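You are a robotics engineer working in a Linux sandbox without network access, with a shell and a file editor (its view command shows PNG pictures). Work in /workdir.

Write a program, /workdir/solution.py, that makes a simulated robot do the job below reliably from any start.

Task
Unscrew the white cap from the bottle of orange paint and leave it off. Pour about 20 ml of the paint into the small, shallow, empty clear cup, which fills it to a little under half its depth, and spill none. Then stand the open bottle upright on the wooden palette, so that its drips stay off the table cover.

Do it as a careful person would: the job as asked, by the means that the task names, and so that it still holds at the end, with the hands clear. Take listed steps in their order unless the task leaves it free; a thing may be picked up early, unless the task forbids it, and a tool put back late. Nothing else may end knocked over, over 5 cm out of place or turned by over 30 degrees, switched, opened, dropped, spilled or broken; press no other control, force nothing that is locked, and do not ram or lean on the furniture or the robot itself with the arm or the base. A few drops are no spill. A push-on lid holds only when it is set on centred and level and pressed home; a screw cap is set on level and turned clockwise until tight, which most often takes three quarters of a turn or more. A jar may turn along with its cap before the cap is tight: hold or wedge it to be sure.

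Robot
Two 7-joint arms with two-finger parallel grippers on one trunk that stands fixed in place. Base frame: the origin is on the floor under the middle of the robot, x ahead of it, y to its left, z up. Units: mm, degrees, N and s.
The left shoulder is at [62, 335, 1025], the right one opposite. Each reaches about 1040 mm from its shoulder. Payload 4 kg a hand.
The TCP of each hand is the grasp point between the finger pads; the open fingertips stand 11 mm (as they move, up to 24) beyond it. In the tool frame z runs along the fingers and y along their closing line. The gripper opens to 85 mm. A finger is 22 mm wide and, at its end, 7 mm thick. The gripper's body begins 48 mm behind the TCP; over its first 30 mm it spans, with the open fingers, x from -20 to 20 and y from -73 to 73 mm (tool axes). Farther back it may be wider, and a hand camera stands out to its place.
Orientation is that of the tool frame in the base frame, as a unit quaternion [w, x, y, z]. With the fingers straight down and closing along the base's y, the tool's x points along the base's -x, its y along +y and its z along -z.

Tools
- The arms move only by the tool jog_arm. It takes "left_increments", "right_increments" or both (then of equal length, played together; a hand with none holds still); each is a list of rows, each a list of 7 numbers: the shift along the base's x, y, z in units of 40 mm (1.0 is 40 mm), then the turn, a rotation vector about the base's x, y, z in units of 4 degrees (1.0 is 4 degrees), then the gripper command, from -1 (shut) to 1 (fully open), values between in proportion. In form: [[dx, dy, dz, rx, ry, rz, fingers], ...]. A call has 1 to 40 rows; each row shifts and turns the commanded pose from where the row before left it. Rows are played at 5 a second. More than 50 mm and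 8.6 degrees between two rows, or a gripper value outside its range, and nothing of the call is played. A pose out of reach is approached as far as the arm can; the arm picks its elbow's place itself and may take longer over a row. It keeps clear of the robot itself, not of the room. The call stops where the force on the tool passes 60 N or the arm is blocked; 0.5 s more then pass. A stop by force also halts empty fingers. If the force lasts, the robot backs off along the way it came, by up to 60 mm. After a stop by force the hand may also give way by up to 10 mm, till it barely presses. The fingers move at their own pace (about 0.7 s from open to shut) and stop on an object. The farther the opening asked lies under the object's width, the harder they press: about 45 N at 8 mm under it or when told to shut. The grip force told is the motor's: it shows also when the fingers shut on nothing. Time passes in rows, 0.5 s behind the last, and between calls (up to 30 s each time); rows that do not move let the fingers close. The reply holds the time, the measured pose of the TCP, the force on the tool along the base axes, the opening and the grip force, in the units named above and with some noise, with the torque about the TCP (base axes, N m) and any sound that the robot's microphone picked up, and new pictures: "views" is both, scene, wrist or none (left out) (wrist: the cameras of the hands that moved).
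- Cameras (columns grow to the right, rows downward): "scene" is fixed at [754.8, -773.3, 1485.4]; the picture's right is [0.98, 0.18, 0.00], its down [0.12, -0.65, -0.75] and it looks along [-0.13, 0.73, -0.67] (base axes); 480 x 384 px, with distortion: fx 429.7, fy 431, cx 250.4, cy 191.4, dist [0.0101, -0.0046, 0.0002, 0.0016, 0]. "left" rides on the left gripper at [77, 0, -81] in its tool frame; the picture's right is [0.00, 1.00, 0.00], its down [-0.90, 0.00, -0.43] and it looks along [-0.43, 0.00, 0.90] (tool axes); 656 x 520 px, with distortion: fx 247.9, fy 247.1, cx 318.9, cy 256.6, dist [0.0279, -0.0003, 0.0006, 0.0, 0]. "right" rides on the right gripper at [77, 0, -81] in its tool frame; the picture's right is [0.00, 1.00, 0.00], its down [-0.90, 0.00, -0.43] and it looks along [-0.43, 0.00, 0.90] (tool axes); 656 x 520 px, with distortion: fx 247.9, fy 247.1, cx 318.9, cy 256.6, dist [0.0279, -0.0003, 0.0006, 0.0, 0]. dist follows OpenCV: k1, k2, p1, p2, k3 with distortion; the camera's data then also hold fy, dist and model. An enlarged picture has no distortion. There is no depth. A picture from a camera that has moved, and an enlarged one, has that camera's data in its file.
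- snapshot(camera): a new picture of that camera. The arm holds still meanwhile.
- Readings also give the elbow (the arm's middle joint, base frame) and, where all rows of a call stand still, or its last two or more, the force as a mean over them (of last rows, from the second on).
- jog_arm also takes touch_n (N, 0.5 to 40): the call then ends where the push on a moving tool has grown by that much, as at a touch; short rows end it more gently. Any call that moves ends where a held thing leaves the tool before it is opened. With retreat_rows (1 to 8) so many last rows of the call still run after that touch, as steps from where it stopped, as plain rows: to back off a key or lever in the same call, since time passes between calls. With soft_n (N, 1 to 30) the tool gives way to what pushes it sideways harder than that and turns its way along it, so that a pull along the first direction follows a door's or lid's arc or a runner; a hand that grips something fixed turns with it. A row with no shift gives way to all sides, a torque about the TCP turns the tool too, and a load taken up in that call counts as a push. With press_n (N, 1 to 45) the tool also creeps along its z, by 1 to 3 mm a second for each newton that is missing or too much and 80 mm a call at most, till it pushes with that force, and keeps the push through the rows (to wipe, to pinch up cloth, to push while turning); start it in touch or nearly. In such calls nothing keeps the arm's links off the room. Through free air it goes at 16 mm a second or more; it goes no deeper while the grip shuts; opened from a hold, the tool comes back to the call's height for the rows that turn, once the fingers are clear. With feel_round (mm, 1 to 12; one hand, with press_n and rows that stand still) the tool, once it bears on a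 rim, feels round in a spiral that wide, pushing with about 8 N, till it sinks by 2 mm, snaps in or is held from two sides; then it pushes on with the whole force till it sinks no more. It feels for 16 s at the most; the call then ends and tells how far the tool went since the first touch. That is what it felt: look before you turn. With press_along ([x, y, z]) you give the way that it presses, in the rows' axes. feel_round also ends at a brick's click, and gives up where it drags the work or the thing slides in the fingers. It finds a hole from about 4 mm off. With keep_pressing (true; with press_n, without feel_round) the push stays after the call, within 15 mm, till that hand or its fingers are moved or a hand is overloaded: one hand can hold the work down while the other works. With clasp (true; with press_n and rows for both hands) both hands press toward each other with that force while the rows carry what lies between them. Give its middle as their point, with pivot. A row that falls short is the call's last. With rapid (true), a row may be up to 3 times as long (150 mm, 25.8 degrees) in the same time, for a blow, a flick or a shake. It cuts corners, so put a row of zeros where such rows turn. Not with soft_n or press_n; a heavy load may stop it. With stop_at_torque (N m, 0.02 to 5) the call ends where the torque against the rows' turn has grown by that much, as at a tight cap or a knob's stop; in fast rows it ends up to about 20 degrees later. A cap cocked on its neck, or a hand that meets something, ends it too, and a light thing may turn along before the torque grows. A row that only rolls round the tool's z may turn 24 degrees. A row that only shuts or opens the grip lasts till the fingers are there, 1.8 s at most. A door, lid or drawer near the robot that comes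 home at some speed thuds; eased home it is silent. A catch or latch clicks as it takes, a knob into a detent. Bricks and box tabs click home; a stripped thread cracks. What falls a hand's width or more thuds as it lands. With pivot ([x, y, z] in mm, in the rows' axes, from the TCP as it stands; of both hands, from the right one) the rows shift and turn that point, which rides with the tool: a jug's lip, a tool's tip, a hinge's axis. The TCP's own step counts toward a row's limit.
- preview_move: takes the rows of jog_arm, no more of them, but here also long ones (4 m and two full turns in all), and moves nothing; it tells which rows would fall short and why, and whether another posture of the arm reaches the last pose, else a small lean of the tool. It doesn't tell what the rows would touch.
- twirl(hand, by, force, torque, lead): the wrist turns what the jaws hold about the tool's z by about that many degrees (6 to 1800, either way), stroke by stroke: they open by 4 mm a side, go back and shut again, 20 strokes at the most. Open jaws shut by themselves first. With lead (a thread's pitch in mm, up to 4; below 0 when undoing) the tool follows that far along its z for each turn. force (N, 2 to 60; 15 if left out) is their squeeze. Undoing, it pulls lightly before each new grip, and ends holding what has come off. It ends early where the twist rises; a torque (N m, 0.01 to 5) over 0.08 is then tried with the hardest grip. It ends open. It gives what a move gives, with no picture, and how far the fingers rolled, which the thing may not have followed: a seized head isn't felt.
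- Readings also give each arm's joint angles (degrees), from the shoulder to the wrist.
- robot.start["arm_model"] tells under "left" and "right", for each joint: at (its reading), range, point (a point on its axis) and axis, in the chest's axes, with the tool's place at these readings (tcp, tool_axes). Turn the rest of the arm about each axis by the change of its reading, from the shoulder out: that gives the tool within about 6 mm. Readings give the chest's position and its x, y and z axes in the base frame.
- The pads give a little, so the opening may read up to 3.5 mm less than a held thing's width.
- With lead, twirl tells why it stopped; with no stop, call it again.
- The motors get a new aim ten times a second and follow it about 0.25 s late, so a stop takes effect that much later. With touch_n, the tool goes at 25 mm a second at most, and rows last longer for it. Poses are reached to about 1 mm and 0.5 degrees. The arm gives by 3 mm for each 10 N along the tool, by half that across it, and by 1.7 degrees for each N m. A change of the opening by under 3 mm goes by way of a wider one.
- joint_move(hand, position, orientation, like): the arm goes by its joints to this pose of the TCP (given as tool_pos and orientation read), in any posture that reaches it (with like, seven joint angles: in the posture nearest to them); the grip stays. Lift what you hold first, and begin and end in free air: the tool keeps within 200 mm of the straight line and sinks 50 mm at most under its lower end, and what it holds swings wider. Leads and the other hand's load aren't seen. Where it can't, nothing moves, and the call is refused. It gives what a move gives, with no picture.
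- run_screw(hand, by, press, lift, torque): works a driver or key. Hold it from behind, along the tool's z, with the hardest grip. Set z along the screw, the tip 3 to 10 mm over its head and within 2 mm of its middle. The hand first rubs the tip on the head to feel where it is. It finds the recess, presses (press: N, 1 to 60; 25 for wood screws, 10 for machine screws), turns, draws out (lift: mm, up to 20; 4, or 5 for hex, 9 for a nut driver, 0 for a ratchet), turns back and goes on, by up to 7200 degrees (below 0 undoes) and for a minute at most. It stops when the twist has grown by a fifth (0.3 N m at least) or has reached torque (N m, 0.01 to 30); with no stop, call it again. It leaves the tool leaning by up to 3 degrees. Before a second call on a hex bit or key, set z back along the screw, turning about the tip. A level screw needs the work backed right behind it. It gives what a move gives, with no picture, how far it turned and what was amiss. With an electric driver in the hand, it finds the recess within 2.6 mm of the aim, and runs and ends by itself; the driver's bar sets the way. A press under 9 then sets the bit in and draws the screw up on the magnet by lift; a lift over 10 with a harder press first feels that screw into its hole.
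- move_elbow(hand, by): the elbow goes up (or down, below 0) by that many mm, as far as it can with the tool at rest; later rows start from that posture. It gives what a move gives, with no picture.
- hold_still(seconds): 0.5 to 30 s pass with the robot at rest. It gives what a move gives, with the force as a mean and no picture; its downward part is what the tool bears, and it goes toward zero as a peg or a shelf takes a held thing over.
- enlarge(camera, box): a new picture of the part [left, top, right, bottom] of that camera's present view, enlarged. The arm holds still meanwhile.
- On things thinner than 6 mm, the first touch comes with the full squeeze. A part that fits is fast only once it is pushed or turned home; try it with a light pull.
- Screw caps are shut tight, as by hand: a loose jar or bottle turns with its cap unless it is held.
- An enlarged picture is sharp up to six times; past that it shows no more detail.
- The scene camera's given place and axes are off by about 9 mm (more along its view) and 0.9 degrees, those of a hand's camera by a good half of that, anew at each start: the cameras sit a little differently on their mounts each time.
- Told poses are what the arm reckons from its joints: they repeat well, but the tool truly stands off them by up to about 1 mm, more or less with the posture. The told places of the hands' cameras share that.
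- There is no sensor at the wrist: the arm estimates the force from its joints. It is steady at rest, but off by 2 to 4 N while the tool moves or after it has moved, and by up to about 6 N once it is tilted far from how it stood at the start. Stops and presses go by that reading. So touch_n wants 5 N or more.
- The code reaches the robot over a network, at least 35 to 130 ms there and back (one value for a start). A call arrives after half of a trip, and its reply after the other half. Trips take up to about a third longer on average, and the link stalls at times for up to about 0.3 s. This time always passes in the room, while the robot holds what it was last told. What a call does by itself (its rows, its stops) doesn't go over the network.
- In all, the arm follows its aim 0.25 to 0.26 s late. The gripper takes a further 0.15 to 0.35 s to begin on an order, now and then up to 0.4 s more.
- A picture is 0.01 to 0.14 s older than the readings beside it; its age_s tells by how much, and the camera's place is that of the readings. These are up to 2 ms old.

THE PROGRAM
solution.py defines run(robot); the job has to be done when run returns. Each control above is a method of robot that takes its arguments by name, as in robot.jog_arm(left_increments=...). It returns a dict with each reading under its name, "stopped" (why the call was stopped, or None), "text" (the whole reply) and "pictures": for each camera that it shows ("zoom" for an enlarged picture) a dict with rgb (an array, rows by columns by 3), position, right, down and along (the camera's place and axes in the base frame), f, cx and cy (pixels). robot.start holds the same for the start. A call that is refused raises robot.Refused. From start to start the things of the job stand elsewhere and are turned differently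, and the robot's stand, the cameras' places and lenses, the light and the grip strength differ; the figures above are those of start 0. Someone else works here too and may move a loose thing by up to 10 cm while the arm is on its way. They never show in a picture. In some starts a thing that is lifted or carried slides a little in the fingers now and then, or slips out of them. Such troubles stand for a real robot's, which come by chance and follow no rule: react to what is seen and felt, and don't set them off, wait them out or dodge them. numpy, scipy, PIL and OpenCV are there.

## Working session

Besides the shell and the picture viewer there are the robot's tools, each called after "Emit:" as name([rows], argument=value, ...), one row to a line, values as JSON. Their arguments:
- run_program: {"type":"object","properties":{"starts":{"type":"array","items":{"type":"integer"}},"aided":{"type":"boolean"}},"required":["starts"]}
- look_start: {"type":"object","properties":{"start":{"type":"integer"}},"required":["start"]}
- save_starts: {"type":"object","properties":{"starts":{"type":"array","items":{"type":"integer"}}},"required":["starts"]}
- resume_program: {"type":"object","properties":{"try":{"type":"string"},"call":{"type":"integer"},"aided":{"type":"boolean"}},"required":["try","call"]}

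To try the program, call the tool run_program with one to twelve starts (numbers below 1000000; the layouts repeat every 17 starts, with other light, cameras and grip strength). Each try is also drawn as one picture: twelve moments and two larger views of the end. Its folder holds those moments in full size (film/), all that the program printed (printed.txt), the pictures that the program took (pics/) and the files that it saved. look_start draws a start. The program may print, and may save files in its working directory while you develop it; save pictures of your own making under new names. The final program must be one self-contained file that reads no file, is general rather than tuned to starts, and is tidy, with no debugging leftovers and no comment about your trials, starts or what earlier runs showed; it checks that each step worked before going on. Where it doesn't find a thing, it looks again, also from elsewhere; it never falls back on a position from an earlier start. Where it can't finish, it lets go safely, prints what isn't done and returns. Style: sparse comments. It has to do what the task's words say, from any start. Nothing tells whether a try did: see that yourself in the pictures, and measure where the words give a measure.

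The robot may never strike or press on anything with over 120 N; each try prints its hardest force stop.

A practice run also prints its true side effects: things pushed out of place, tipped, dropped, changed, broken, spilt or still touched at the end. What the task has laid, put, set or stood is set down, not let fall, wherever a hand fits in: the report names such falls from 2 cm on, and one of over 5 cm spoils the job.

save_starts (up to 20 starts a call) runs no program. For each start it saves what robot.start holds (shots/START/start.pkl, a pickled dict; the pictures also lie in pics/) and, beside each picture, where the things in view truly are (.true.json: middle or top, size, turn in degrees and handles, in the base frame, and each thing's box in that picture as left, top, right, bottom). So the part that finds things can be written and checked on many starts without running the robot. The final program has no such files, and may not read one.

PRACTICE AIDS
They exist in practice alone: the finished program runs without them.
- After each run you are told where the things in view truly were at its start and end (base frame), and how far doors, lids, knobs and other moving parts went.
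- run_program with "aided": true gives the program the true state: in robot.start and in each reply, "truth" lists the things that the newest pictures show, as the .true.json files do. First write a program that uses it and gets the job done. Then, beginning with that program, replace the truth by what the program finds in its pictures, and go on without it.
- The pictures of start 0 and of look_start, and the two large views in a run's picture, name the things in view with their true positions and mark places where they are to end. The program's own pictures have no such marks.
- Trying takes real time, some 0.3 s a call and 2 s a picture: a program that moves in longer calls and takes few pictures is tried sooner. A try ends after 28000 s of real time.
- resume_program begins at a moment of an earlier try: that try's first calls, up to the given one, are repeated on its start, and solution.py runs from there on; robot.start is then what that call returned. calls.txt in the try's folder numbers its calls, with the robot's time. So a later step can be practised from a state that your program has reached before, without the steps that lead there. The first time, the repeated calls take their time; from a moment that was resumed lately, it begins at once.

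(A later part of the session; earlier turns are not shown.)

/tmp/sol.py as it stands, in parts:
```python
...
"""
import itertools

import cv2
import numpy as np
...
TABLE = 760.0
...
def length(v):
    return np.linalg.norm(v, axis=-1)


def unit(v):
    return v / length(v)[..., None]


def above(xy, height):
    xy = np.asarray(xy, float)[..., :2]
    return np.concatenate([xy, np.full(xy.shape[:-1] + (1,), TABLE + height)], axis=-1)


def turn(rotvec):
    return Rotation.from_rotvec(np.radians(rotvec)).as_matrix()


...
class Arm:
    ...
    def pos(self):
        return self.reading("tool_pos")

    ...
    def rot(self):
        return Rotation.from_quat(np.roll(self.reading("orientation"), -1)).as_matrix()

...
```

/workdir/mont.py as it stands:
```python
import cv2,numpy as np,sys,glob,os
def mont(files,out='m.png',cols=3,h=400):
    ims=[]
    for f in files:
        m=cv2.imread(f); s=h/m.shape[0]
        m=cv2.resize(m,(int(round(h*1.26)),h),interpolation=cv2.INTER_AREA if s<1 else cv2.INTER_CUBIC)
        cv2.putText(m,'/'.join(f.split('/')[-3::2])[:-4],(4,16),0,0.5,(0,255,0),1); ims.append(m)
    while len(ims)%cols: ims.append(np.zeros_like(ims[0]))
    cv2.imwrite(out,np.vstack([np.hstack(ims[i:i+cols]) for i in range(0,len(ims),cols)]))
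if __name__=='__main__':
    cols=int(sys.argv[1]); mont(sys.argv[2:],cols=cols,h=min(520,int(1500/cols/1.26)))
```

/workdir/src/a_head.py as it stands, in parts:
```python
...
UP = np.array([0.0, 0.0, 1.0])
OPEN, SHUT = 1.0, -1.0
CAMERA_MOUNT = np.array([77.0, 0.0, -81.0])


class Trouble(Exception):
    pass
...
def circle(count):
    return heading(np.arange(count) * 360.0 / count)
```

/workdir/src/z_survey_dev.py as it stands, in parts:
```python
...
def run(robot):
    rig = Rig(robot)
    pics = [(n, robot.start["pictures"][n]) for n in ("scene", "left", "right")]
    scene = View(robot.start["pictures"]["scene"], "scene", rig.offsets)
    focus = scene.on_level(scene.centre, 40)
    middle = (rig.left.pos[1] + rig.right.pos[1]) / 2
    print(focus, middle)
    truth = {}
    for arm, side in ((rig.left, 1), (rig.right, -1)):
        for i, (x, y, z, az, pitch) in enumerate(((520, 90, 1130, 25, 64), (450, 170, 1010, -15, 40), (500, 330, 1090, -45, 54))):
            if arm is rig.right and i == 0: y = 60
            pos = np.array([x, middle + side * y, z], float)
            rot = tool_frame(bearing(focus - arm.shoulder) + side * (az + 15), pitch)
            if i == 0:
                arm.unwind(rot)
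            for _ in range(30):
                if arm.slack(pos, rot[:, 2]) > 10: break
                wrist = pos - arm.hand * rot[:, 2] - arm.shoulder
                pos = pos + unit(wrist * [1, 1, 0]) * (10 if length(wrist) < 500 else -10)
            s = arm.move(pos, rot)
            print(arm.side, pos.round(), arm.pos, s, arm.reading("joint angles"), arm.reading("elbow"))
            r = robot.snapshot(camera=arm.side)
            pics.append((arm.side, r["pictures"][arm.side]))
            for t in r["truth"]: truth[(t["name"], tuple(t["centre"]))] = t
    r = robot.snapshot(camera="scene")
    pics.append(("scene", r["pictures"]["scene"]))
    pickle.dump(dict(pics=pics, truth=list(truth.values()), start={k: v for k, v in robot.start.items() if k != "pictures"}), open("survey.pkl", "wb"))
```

View /workdir/m.png

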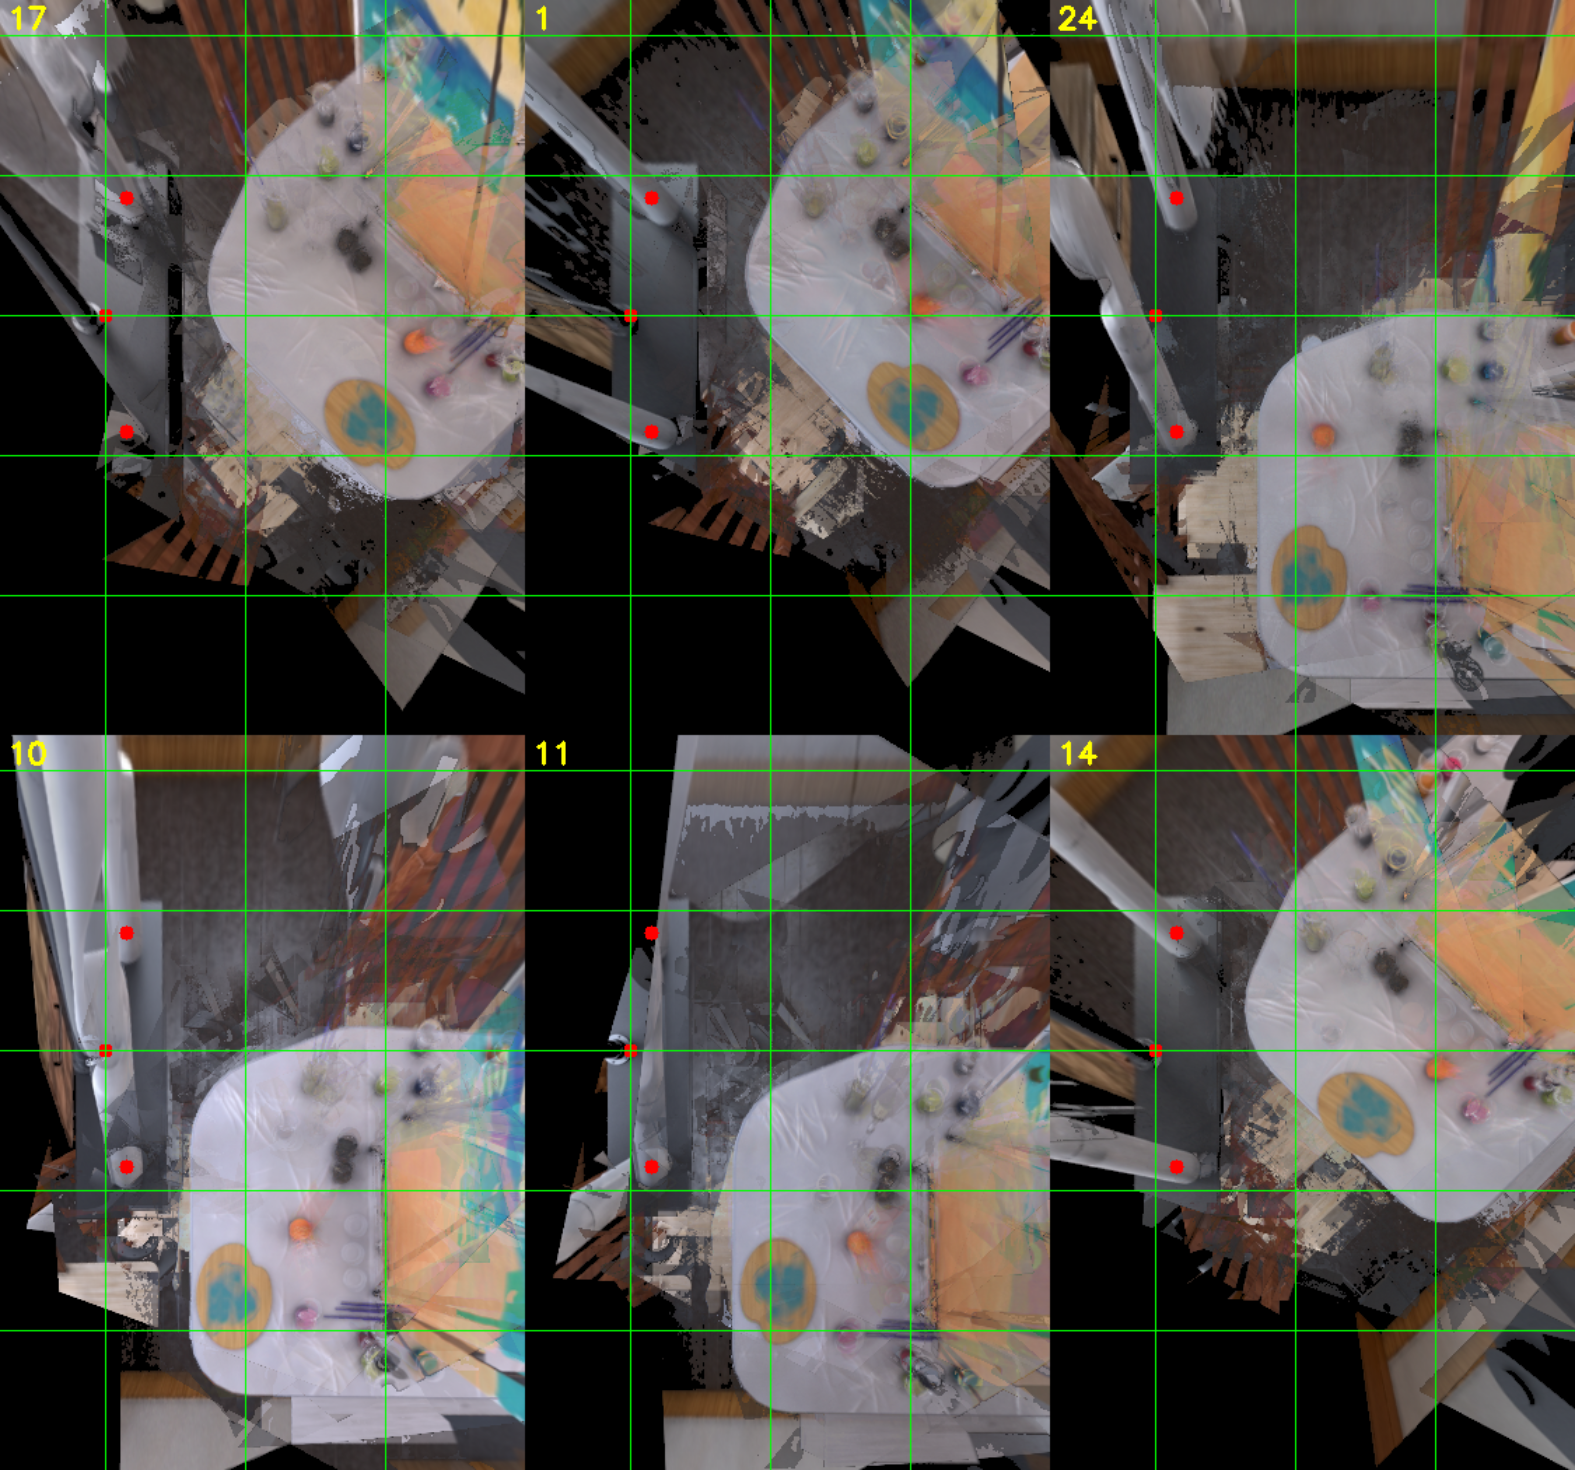

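```bash
cd /workdir && ls runs/00[4-9]*/ runs/00[4-9]*/pics | head -150
```

```text
runs/004_start16/:
calls.txt
film
film.png
pics
printed.txt
solution.py

runs/004_start16/pics:
000_left.json
000_left.png
000_right.json
000_right.png
000_scene.json
000_scene.png

runs/004_start19/:
calls.txt
film
film.png
pics
printed.txt
solution.py

runs/004_start19/pics:
000_left.json
000_left.png
000_right.json
000_right.png
000_scene.json
000_scene.png

runs/004_start2/:
calls.txt
film
film.png
pics
printed.txt
solution.py

runs/004_start2/pics:
000_left.json
000_left.png
000_right.json
000_right.png
000_scene.json
000_scene.png

runs/004_start3/:
calls.txt
film
film.png
pics
printed.txt
solution.py

runs/004_start3/pics:
000_left.json
000_left.png
000_right.json
000_right.png
000_scene.json
000_scene.png

runs/005_start19/:
calls.txt
film
film.png
pics
printed.txt
solution.py

runs/005_start19/pics:
000_left.json
000_left.png
000_right.json
000_right.png
000_scene.json
000_scene.png
012_left.json
012_left.png
012_scene.json
012_scene.png
013_scene.json
013_scene.png
014_zoom.json
014_zoom.png
017_scene.json
017_scene.png
018_zoom.json
018_zoom.png
019_right.json
019_right.png
020_left.json
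020_left.png
020_scene.json
020_scene.png
021_left.json
021_left.png
021_scene.json
021_scene.png
022_left.json
022_left.png
023_zoom.json
023_zoom.png
024_scene.json
024_scene.png
025_zoom.json
025_zoom.png
026_right.json
026_right.png

runs/006_start19/:
calls.txt
film
film.png
pics
printed.txt
solution.py

runs/006_start19/pics:
028_right.json
028_right.png
039_left.json
039_left.png
040_zoom.json
040_zoom.png
042_left.json
042_left.png
042_scene.json
042_scene.png
043_left.json
043_left.png
044_zoom.json
044_zoom.png

runs/007_start19/:
calls.txt
film
film.png
pics
printed.txt
solution.py

runs/007_start19/pics:
045_zoom.json
045_zoom.png
055_left.json
055_left.png
056_right.json
```

```bash
cd /workdir && ls runs/007_start19/pics/*.png runs/008_start19/pics/*.png | tr '\n' ' '; python3 mont.py 3 runs/005_start19/pics/019_right.png runs/005_start19/pics/020_left.png runs/005_start19/pics/026_right.png runs/006_start19/pics/028_right.png runs/006_start19/pics/043_left.png runs/006_start19/pics/044_zoom.png runs/007_start19/pics/055_left.png runs/007_start19/pics/056_right.png $(ls runs/008_start19/pics/*zoom.png | tail -1); cat runs/007_start19/pics/045_zoom.json
```

```text
runs/007_start19/pics/045_zoom.png runs/007_start19/pics/055_left.png runs/007_start19/pics/056_right.png runs/007_start19/pics/057_zoom.png runs/007_start19/pics/059_zoom.png runs/007_start19/pics/060_right.png runs/007_start19/pics/062_zoom.png runs/007_start19/pics/064_zoom.png runs/007_start19/pics/065_right.png runs/007_start19/pics/066_zoom.png runs/007_start19/pics/068_zoom.png runs/007_start19/pics/069_right.png runs/007_start19/pics/070_zoom.png runs/007_start19/pics/073_zoom.png runs/007_start19/pics/074_right.png runs/007_start19/pics/075_zoom.png runs/007_start19/pics/077_zoom.png runs/007_start19/pics/078_right.png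 runs/007_start19/pics/079_zoom.png runs/007_start19/pics/082_zoom.png runs/007_start19/pics/083_right.png runs/007_start19/pics/084_zoom.png runs/007_start19/pics/086_zoom.png runs/007_start19/pics/087_right.png runs/007_start19/pics/088_zoom.png runs/007_start19/pics/090_zoom.png runs/007_start19/pics/091_right.png runs/007_start19/pics/093_zoom.png runs/007_start19/pics/095_zoom.png runs/007_start19/pics/096_right.png runs/007_start19/pics/097_zoom.png runs/007_start19/pics/099_zoom.png runs/007_start19/pics/100_right.png runs/007_start19/pics/101_zoom.png runs/007_start19/pics/104_zoom.png runs/007_start19/pics/106_zoom.png runs/007_start19/pics/108_zoom.png runs/007_start19/pics/110_zoom.png runs/007_start19/pics/113_zoom.png runs/007_start19/pics/115_zoom.png runs/007_start19/pics/117_zoom.png runs/007_start19/pics/118_right.png runs/008_start19/pics/000_left.png runs/008_start19/pics/000_right.png runs/008_start19/pics/000_scene.png runs/008_start19/pics/004_zoom.png runs/008_start19/pics/006_zoom.png runs/008_start19/pics/008_zoom.png runs/008_start19/pics/011_zoom.png {"position": [374.6, 214.4, 1010.5], "right": [0.371, 0.9286, 0.0093], "down": [0.7975, -0.3237, 0.5092], "along": [0.4759, -0.1814, -0.8606], "f": 1281.9, "cx": 340.3, "cy": -17.8, "age_s": 0.129}
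```

View /workdir/m.png

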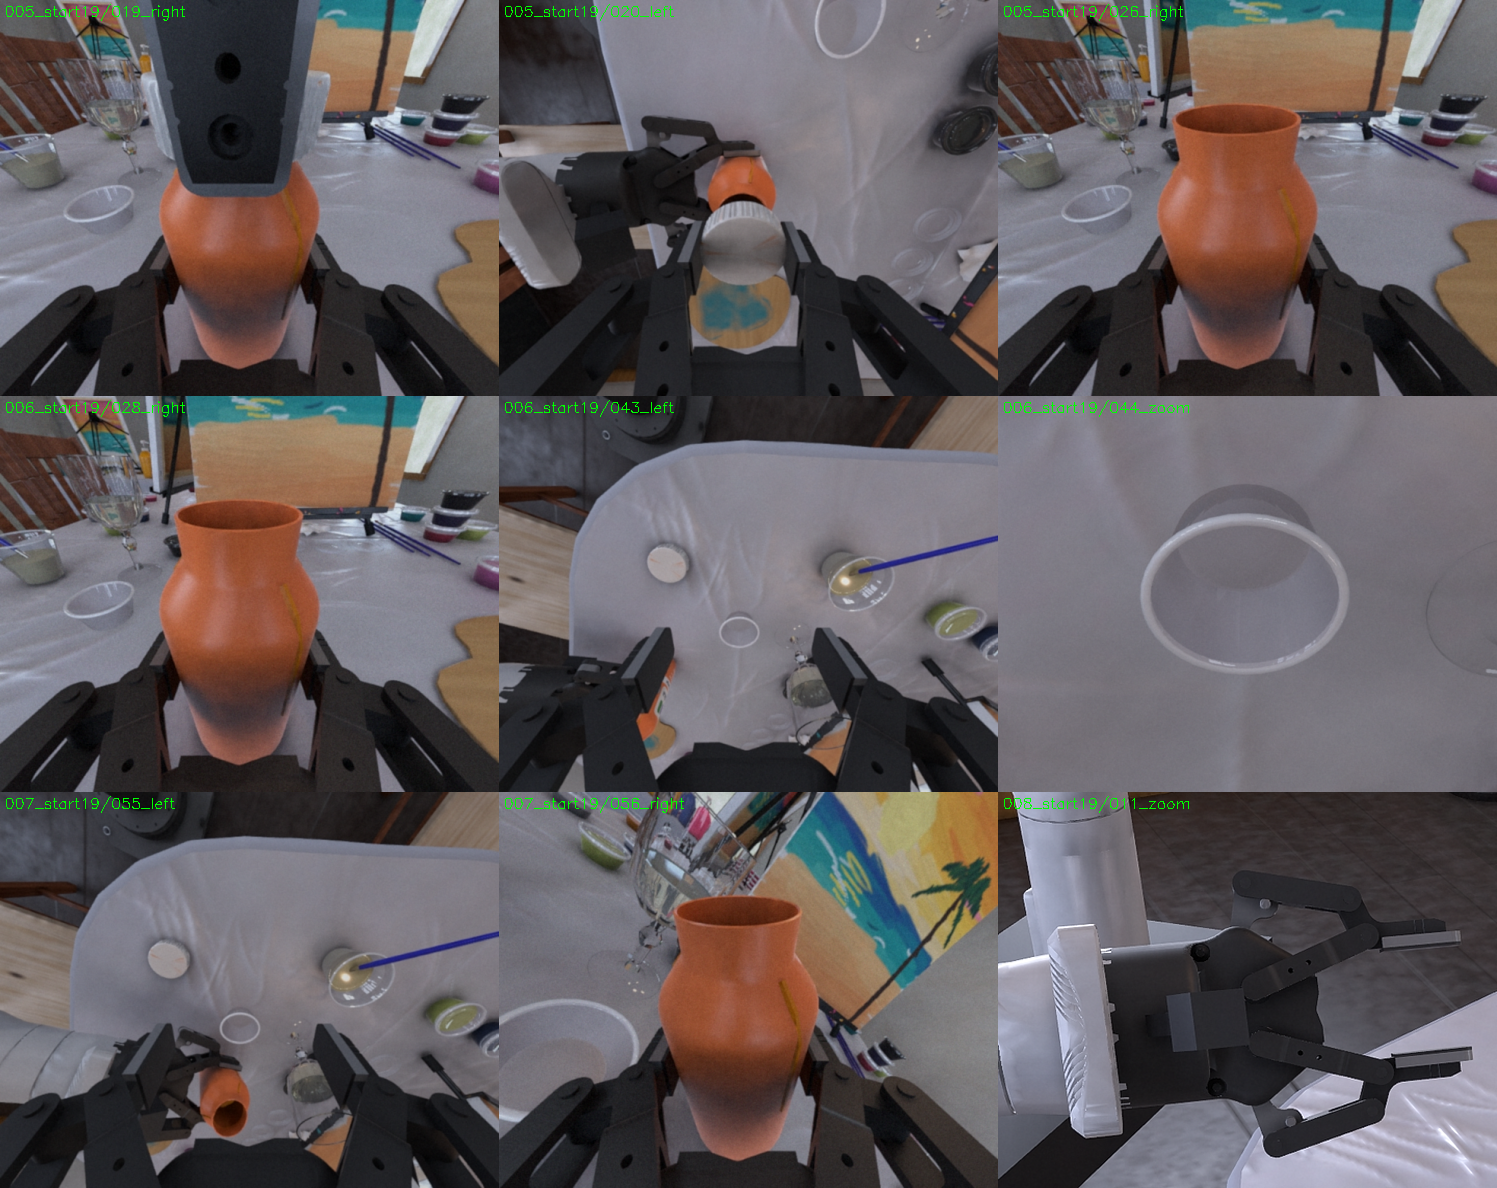

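```bash
cd /workdir && cat > src/c_view.py <<'E'


# ---------------------------------------------------------------- pictures

class Camera:
    """What has been measured of a camera: how it sits on its mount, and its white."""

    def __init__(self, name):
        self.name, self.offset, self.white = name, np.zeros(6), np.ones(3)

    def balance(self, views):
        pixels = np.concatenate([v.rgb[::4, ::4].reshape(-1, 3) for v in views if v.camera is self]).astype(float)
        top = pixels.max(1)
        pale = (top - pixels.min(1) < 0.25 * top) & (top > 0.55 * np.percentile(top, 90))
        self.white = np.median(pixels[pale], 0)


class View:
    """An undistorted picture with the pose of its camera."""

    def __init__(self, picture, camera):
        self.camera = camera
        self.told_pos = np.array(picture["position"], float)
        self.told_rot = np.column_stack([picture["right"], picture["down"], picture["along"]])
        self.focal = np.array([picture["f"], picture.get("fy", picture["f"])])
        self.centre = np.array([picture["cx"], picture["cy"]])
        self.rgb = np.ascontiguousarray(picture["rgb"], np.uint8)
        if "dist" in picture:
            lens = np.array([[self.focal[0], 0, self.centre[0]], [0, self.focal[1], self.centre[1]], [0, 0, 1]])
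            self.rgb = cv2.undistort(self.rgb, lens, np.array(picture["dist"], float))
        self.settle()

    def settle(self):
        self.pos = self.told_pos + self.told_rot @ self.camera.offset[:3]
        self.rot = self.told_rot @ turn(self.camera.offset[3:])

    def project(self, points):
        local = (points - self.pos) @ self.rot
        depth = local[..., 2:]
        return np.where(depth > 5, self.centre + self.focal * local[..., :2] / np.maximum(depth, 5), -1e4)

    def rays(self, pixels):
        flat = (np.asarray(pixels, float) - self.centre) / self.focal
        return np.concatenate([flat, np.ones(flat.shape[:-1] + (1,))], axis=-1) @ self.rot.T

    def on_level(self, pixels, height):
        rays = self.rays(pixels)
        return self.pos + rays * ((TABLE + height - self.pos[2]) / np.minimum(rays[..., 2:], -1e-3))

    def sample(self, image, points, outside=0.0):
        pixels = self.project(points)
        values = ndimage.map_coordinates(image, pixels.reshape(-1, 2).T[::-1], np.float32, order=1, cval=outside)
        return values.reshape(pixels.shape[:-1])

    @cached_property
    def logs(self):
        """Log of each channel over the camera's white."""
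        return np.log((self.rgb + 4.0) / (self.camera.white + 4.0)).astype(np.float32)

    @cached_property
    def tints(self):
        """Red over green, green over blue and brightness, all zero on the table cover."""
        red, green, blue = cv2.split(cv2.GaussianBlur(self.logs, (0, 0), 0.8))
        return red - green, green - blue, (red + green + blue) / 3

    @cached_property
    def orange(self):
        red, yellow, light = self.tints
        return ramp(red, 0.15, 0.6) * ramp(yellow, 0.0, 0.15) * ramp(light, -1.7, -1.3)

    @cached_property
    def palette(self):
        red, yellow, light = self.tints
        wood = (abs(red - 0.19) < 0.11) & (abs(yellow - 0.37) < 0.16)
        smear = (red > -0.7) & (yellow > -0.15) & (yellow > 0.25 + 1.0 * red) & (red < 0.1) & (yellow < 0.5)
        return ((wood | smear) & (light > -0.8) & (light < 0.1)).astype(np.float32)

    @cached_property
    def cover(self):
        red, yellow, light = self.tints
        return ((np.hypot(red, yellow) < 0.075) & (light > -0.4)).astype(np.float32)
E
cat > src/d_calib.py <<'E'


def calibrate(views, cameras):
    """Finds how each camera sits on its mount from features that several pictures share."""
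    sift, matcher = cv2.SIFT_create(1500, contrastThreshold=0.015), cv2.BFMatcher()
    features = []
    for view in views:
        keys, marks = sift.detectAndCompute(cv2.cvtColor(view.rgb, cv2.COLOR_RGB2GRAY), None)
        features.append((np.array([k.pt for k in keys]), marks))
    pairs = []
    for (a, (pa, da)), (b, (pb, db)) in itertools.combinations(zip(views, features), 2):
        if da is None or db is None or length(a.pos - b.pos) < 60:
            continue
        found = [m[0] for m in matcher.knnMatch(da, db, k=2) if len(m) == 2 and m[0].distance < 0.8 * m[1].distance]
        if len(found) > 3:
            pairs.append((a, b, pa[[m.queryIdx for m in found]], pb[[m.trainIdx for m in found]]))

    def meet(a, b, pa, pb):
        ra, rb = unit(a.rays(pa)), unit(b.rays(pb))
        normal, base = np.cross(ra, rb), b.pos - a.pos
        sine = np.maximum(length(normal), 1e-6)
        ta = (np.cross(base, rb) * normal).sum(-1) / sine ** 2
        tb = (np.cross(base, ra) * normal).sum(-1) / sine ** 2
        miss = normal @ base / sine / np.hypot(ta / a.focal[0], tb / b.focal[0])
        return miss, (np.minimum(ta, tb) > 130) & (np.maximum(ta, tb) < 2500) & (sine > 0.1)

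    spread = np.repeat([[6, 0.6] if camera.name == "scene" else [3, 0.35] for camera in cameras], 3, axis=1)

    def apply(x):
        for camera, offset in zip(cameras, x.reshape(-1, 6) * spread):
            camera.offset = offset
        for view in views:
            view.settle()

    def error(x, kept, scale):
        apply(x)
        miss = np.concatenate([meet(*pair)[0] for pair in kept] + [np.zeros(1)])
        return np.r_[np.sign(miss) * np.sqrt(np.log1p((miss / scale) ** 2)), x]

    x = np.zeros(spread.size)
    for gate, scale in ((9.0, 2.0), (3.0, 0.8), (1.5, 0.6)):
        kept = []
        for a, b, pa, pb in pairs:
            miss, sound = meet(a, b, pa, pb)
            good = sound & (np.abs(miss) < gate)
            kept.append((a, b, pa[good], pb[good]))
        x = optimize.least_squares(error, x, args=(kept, scale), max_nfev=12).x
        apply(x)
E
python3 - <<'E'
s=open('/workdir/src/a_head.py').read()
s=s.replace("import itertools\n","import itertools\nfrom functools import cached_property\n")
s=s.replace("def above(xy, height):","def ramp(value, low, high):\n    return np.clip((value - low) / (high - low), 0, 1)\n\n\ndef above(xy, height):")
open('/workdir/src/a_head.py','w').write(s)
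E
cat > dev.py <<'E'
import pickle,glob,sys,time,types,os,warnings
import numpy as np, cv2
warnings.filterwarnings('ignore')
np.set_printoptions(precision=1,suppress=True,linewidth=200)
def load_mod(parts=None):
    src=''.join(open(f).read() for f in sorted(glob.glob('/workdir/src/[a-y]_*.py')))
    open('/tmp/sol.py','w').write(src)
    m=types.ModuleType('sol'); sys.modules['sol']=m; exec(compile(src,'/tmp/sol.py','exec'),m.__dict__); return m
S=load_mod()
RUNS=sorted(glob.glob('/workdir/runs/01[01]_*/survey.pkl'),key=lambda f:int(f.split('start')[1].split('/')[0])%17)
def calibrated(f):
    d=pickle.load(open(f,'rb'))
    cams={n:S.Camera(n) for n in ('left','right','scene')}
    off=pickle.load(open(f.replace('survey.pkl','off.pkl'),'rb'))
    for n in cams: cams[n].offset=off[n]
    views=[S.View(p,cams[n]) for n,p in d['pics']][:-1]
    for c in cams.values(): c.balance(views)
    T={t['name']:t for t in d['truth']+d['start'].get('truth',[])}
    n=int(f.split('start')[1].split('/')[0])
    return n,views,cams,T,d
def grid(ims,cols,size=None,out='m.png'):
    ims=[cv2.cvtColor(m,cv2.COLOR_GRAY2BGR) if m.ndim==2 else m for m in ims]
    size=size or ims[0].shape[1::-1]
    ims=[cv2.resize(m,size,interpolation=cv2.INTER_AREA if m.shape[1]>size[0] else cv2.INTER_NEAREST) for m in ims]
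    while len(ims)%cols: ims.append(np.zeros_like(ims[0]))
    cv2.imwrite(out,np.vstack([np.hstack(ims[i:i+cols]) for i in range(0,len(ims),cols)]))
E
cat > t6.py <<'E'
from dev import *
ims=[]
for i,js in ((0,(3,7)),(10,(4,6)),(6,(0,5))):
    n,views,cams,T,d=calibrated(RUNS[i])
    for j in js:
        v=views[j]
        ims+= [v.rgb[...,::-1], (np.dstack([v.cover*0.7,v.palette,v.orange])*255).astype('u1')]
grid(ims,4,(492,390))
E
python3 t6.py
```

```text
(no output)
```

View /workdir/m.png

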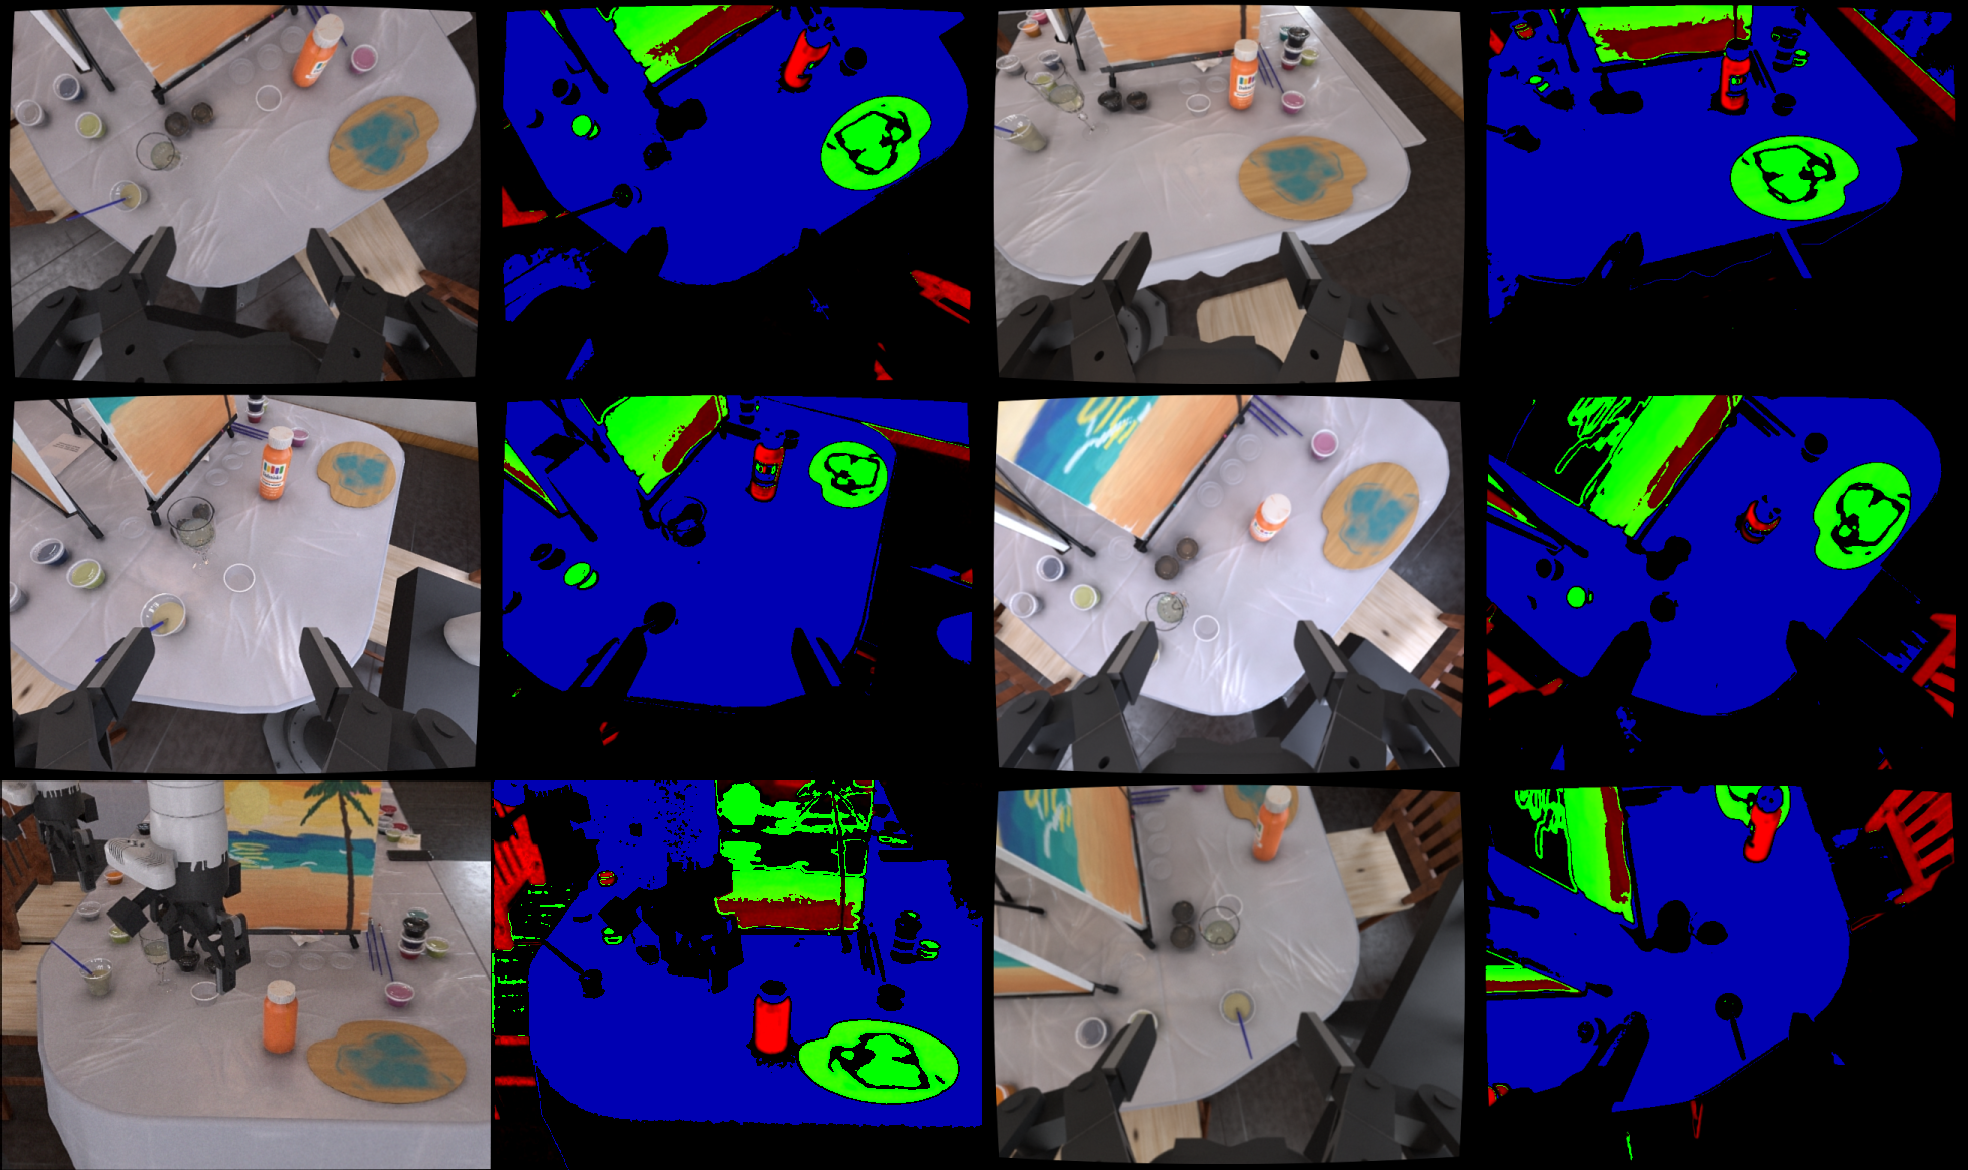

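```bash
cd /workdir && cat > src/e_find.py <<'E'


# ---------------------------------------------------------------- finding things

def outline(*corners):
    """Points (radius, height, slope of the normal) along a turned profile, from its foot upward."""
    corners = np.array(corners, float)
    sides = np.diff(corners, axis=0)
    slopes = np.degrees(np.arctan2(-sides[:, 0], sides[:, 1]))
    points = []
    for i, (corner, side, slope) in enumerate(zip(corners, sides, slopes)):
        if i:
            points += [(*corner, s) for s in np.arange(min(slopes[i - 1], slope), max(slopes[i - 1], slope), 4.0)]
        if abs(slope) < 90:
            points += [(*corner + side * t, slope) for t in np.arange(2, length(side), 4) / length(side)]
    return np.array(points)


BODY = outline((0, 0), (29.5, 0), (31.5, 3), (31.5, 104), (29, 110), (22, 120))
NECK = outline((20.5, 122), (20.5, BOTTLE_HEIGHT), (0, BOTTLE_HEIGHT))


def edge_contrast(view, image, shape, foot, axis, gap):
    """How much higher the image is just inside than just outside the silhouette of a turned shape."""
    radius, height, slope = shape.T
    out, up = np.cos(np.radians(slope)), np.sin(np.radians(slope))
    eye = view.pos - foot
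    rise = (eye * axis).sum(-1, keepdims=True)
    toward = eye - rise * axis
    cos = (radius - up * (rise - height) / np.maximum(out, 1e-3)) / length(toward)[..., None]
    sin = np.sqrt(np.maximum(1 - cos ** 2, 0))
    toward = unit(toward)[..., None, :]
    total = 0.0
    for side in (-1, 1):
        radial = cos[..., None] * toward + side * sin[..., None] * np.cross(axis, toward)
        points = foot[..., None, :] + radius[:, None] * radial + height[:, None] * axis
        normal = out[:, None] * radial + up[:, None] * axis
        step = normal * (gap * length(points - view.pos) / view.focal[0])[..., None]
        contrast = view.sample(image, points - step, np.nan) - view.sample(image, points + step, np.nan)
        total = total + np.nansum(contrast * (sin > 0), -1)
    return total / np.maximum(2 * (sin > 0).sum(-1), 1)


def lattice(centre, span, step):
    offsets = np.arange(-span, span + 1e-6, step)
    return np.asarray(centre)[:2] + np.stack(np.meshgrid(offsets, offsets), -1).reshape(-1, 2)


def climb(score, start, steps):
    """The best point near start, and its score."""
    start = np.asarray(start, float)
    simplex = np.vstack([start, start + np.diag(steps)])
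    fit = optimize.minimize(lambda x: -score(x), start, method="Nelder-Mead",
                            options={"initial_simplex": simplex, "xatol": 0.05, "fatol": 1e-3})
    return fit.x, -fit.fun


def best_views(scores, share=0.6):
    """Mean over the views that show a thing best; in the others it may be hidden."""
    ranked = np.sort(np.array(scores), axis=0)[::-1]
    return ranked[:int(np.ceil(share * len(ranked)))].mean(0)


def find_bottle(views, centre, span):
    def score(places, gap):
        foot = above(places, 0)
        return best_views([edge_contrast(v, v.orange, BODY, foot, UP, gap * v.focal[0] / length(v.pos - foot)[..., None])
                           for v in views])

    places = lattice(centre, span, 5)
    glow = best_views([np.maximum(*(v.sample(v.orange, above(places, h)) for h in (5, 85))) for v in views])
    places = places[np.argsort(-glow)[:3000]]
    place = places[np.argmax(score(places, 6))]
    place, quality = climb(lambda p: score(p, 3.5), place, [3, 3])
    return place, quality


def rim_contrast(view, places, radius, height, sign, gap=5.0):
    """How evenly a thin level ring stands out, brighter (sign 1) or darker (-1) than both its sides."""
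    light, centres = sign * view.tints[2], above(places, height)[..., None, :]
    inner, rim, outer = (view.sample(light, centres + r * circle(24), np.nan) for r in (radius - gap, radius, radius + gap))
    return np.nan_to_num(np.clip(np.minimum(rim - inner, rim - outer), -0.03, 0.15)).mean(-1)


def find_rim(views, places, radius, height, sign):
    def score(p, gap):
        return best_views([rim_contrast(v, p, radius, height, sign, gap) for v in views])

    return climb(lambda p: score(p, 5), places[np.argmax(score(places, 6))], [2, 2])


def find_cup(views, centre, span):
    places = lattice(centre, span, 3)
    inside = above(places, 14)[:, None] + np.vstack([np.zeros(3), 14 * circle(3)])
    clear = best_views([v.sample(v.cover, inside).mean(-1) for v in views])
    return find_rim(views, places[clear > 0.8], CUP_RIM, CUP_HEIGHT, 1)


def find_glass(views, centre, span):
    return find_rim(views, lattice(centre, span, 4), 34, 150, -1)


def find_palette(views, centre, span):
    """The middle of the palette and the points of the table that it covers."""
    places = above(lattice(centre, span, 15), 4)[:, None]
    seen = [v.sample(v.palette, places + 88 * circle(16)).mean(-1) * v.sample(v.cover, places + 170 * circle(16)).mean(-1)
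            for v in views]
    rough = places[np.argmax(best_views(seen, 0.4)), 0]
    places = lattice(rough, 200, 5)
    board = best_views([v.sample(v.palette, above(places, 4)) for v in views], 0.4).reshape(81, 81) > 0.6
    parts, _ = ndimage.label(ndimage.binary_opening(ndimage.binary_fill_holes(board), iterations=5))
    board = places[(parts == parts[40, 40]).ravel() & (parts.ravel() > 0)]
    return board.mean(0), len(board) * 25
E
python3 - <<'E'
s=open('/workdir/src/a_head.py').read()
s=s.replace("CAMERA_MOUNT = np.array([77.0, 0.0, -81.0])\n","CAMERA_MOUNT = np.array([77.0, 0.0, -81.0])\nBOTTLE_HEIGHT = 138.0\nCUP_RIM, CUP_HEIGHT = 29.5, 28.5\n")
open('/workdir/src/a_head.py','w').write(s)
E
cat > t7.py <<'E'
from dev import *
for f in RUNS:
    n,views,cams,T,d=calibrated(f)
    focus=views[0].on_level(views[0].centre,40)
    out=[]
    for name,fn in (('paint bottle',S.find_bottle),('portion cup',S.find_cup),('white wine glass',S.find_glass),('paint palette',S.find_palette)):
        t=time.time(); p,q=fn(views,focus,450); t=time.time()-t
        c=np.array(T[name]['centre'][:2])
        out.append(f'{name[-6:]} {p-c} q{q:.3f} d{np.abs(c-focus[:2]).max():.0f} {t:.1f}s')
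    print(n,' | '.join(out))
E
python3 t7.py
```

```text
17 bottle [ 0.6 -0.4] q0.590 d256 1.0s | on cup [ 0. -0.] q0.120 d167 2.1s |  glass [ 1.5 -0.1] q0.085 d155 2.4s | alette [-1.8  4.5] q48450.000 d338 0.1s
1 bottle [1.5 0.7] q0.651 d211 0.8s | on cup [0.4 0.4] q0.121 d90 2.1s |  glass [1.6 0.8] q0.091 d207 2.3s | alette [ 1.  -1.8] q48300.000 d261 0.1s
2 bottle [1.6 1.2] q0.572 d135 0.8s | on cup [1.1 0.1] q0.130 d221 1.9s |  glass [1.3 0.3] q0.103 d296 2.3s | alette [-0.3 -1.5] q48050.000 d252 0.1s
3 bottle [0.8 2.5] q0.522 d161 0.8s | on cup [-0.1  2.7] q0.094 d249 2.0s |  glass [1.3 4.1] q0.072 d189 2.1s | alette [-2.8  4.8] q48900.000 d397 0.1s
4 bottle [0.3 0.9] q0.524 d93 0.7s | on cup [-0.1  0.9] q0.122 d190 2.0s |  glass [1.7 1.1] q0.110 d212 2.2s | alette [ 0.3 -2.9] q48400.000 d256 0.1s
5 bottle [-0.5 -0.7] q0.534 d142 0.8s | on cup [-1.1 -0.7] q0.101 d77 1.8s |  glass [ 1.8 -0.9] q0.093 d320 2.3s | alette [-2.9 -0.9] q47250.000 d171 0.1s
6 bottle [-1.3  0.5] q0.560 d153 0.8s | on cup [-1.8  0.8] q0.099 d106 2.2s |  glass [-0.7  0. ] q0.078 d148 2.3s | alette [-2.5 -1.7] q47850.000 d322 0.1s
24 bottle [-0.8  0.6] q0.570 d103 0.8s | on cup [-0.8  0.6] q0.124 d224 2.0s |  glass [ 0.9 -0. ] q0.095 d202 2.3s | alette [-1.8 -0.2] q46825.000 d305 0.1s
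8 bottle [1.3 0.7] q0.563 d248 0.8s | on cup [-0.1  1.7] q0.086 d111 2.1s |  glass [0.4 1.6] q0.087 d207 2.3s | alette [-0.5  5.4] q48275.000 d268 0.1s
9 bottle [2.7 1.5] q0.546 d261 0.8s | on cup [0.1 1.6] q0.075 d25 2.0s |  glass [1.3 2.8] q0.077 d160 2.4s | alette [ 2.5 -2.6] q48325.000 d308 0.1s
10 bottle [0.9 1.2] q0.462 d107 0.9s | on cup [0.5 1. ] q0.116 d171 2.1s |  glass [1.1 1.9] q0.101 d163 2.4s | alette [ 0. -1.] q47250.000 d297 0.1s
11 bottle [-1.1  0.2] q0.477 d165 0.8s | on cup [-0.6 -0.1] q0.092 d64 2.2s |  glass [1.1 1.9] q0.070 d161 2.5s | alette [0.7 4.9] q47825.000 d236 0.1s
12 bottle [ 1.5 -0.4] q0.602 d237 0.9s | on cup [1.  0.4] q0.110 d88 2.1s |  glass [ 1.1 -1. ] q0.086 d199 2.5s | alette [0.6 0.7] q46550.000 d316 0.1s
13 bottle [ 1.8 -0.5] q0.545 d46 1.0s | on cup [ 0.5 -0.6] q0.108 d109 2.4s |  glass [2.3 0.2] q0.102 d177 2.6s | alette [ 1.2 -1.8] q47775.000 d333 0.1s
14 bottle [1.5 0.3] q0.625 d339 0.9s | on cup [0.2 0.5] q0.101 d42 2.1s |  glass [1.8 2. ] q0.098 d199 2.6s | alette [-1.6  3.7] q48825.000 d203 0.1s
32 bottle [0.1 0.2] q0.581 d155 0.9s | on cup [-0.3  0.9] q0.099 d201 2.1s |  glass [0.4 1.3] q0.088 d256 2.4s | alette [-1.3 -1.8] q48625.000 d233 0.1s
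16 bottle [-0.6  0.9] q0.426 d74 0.8s | on cup [-0.4 -0.2] q0.085 d75 2.3s |  glass [0.5 0.7] q0.071 d219 2.5s | alette [-0.3 -2.5] q48000.000 d249 0.1s
```

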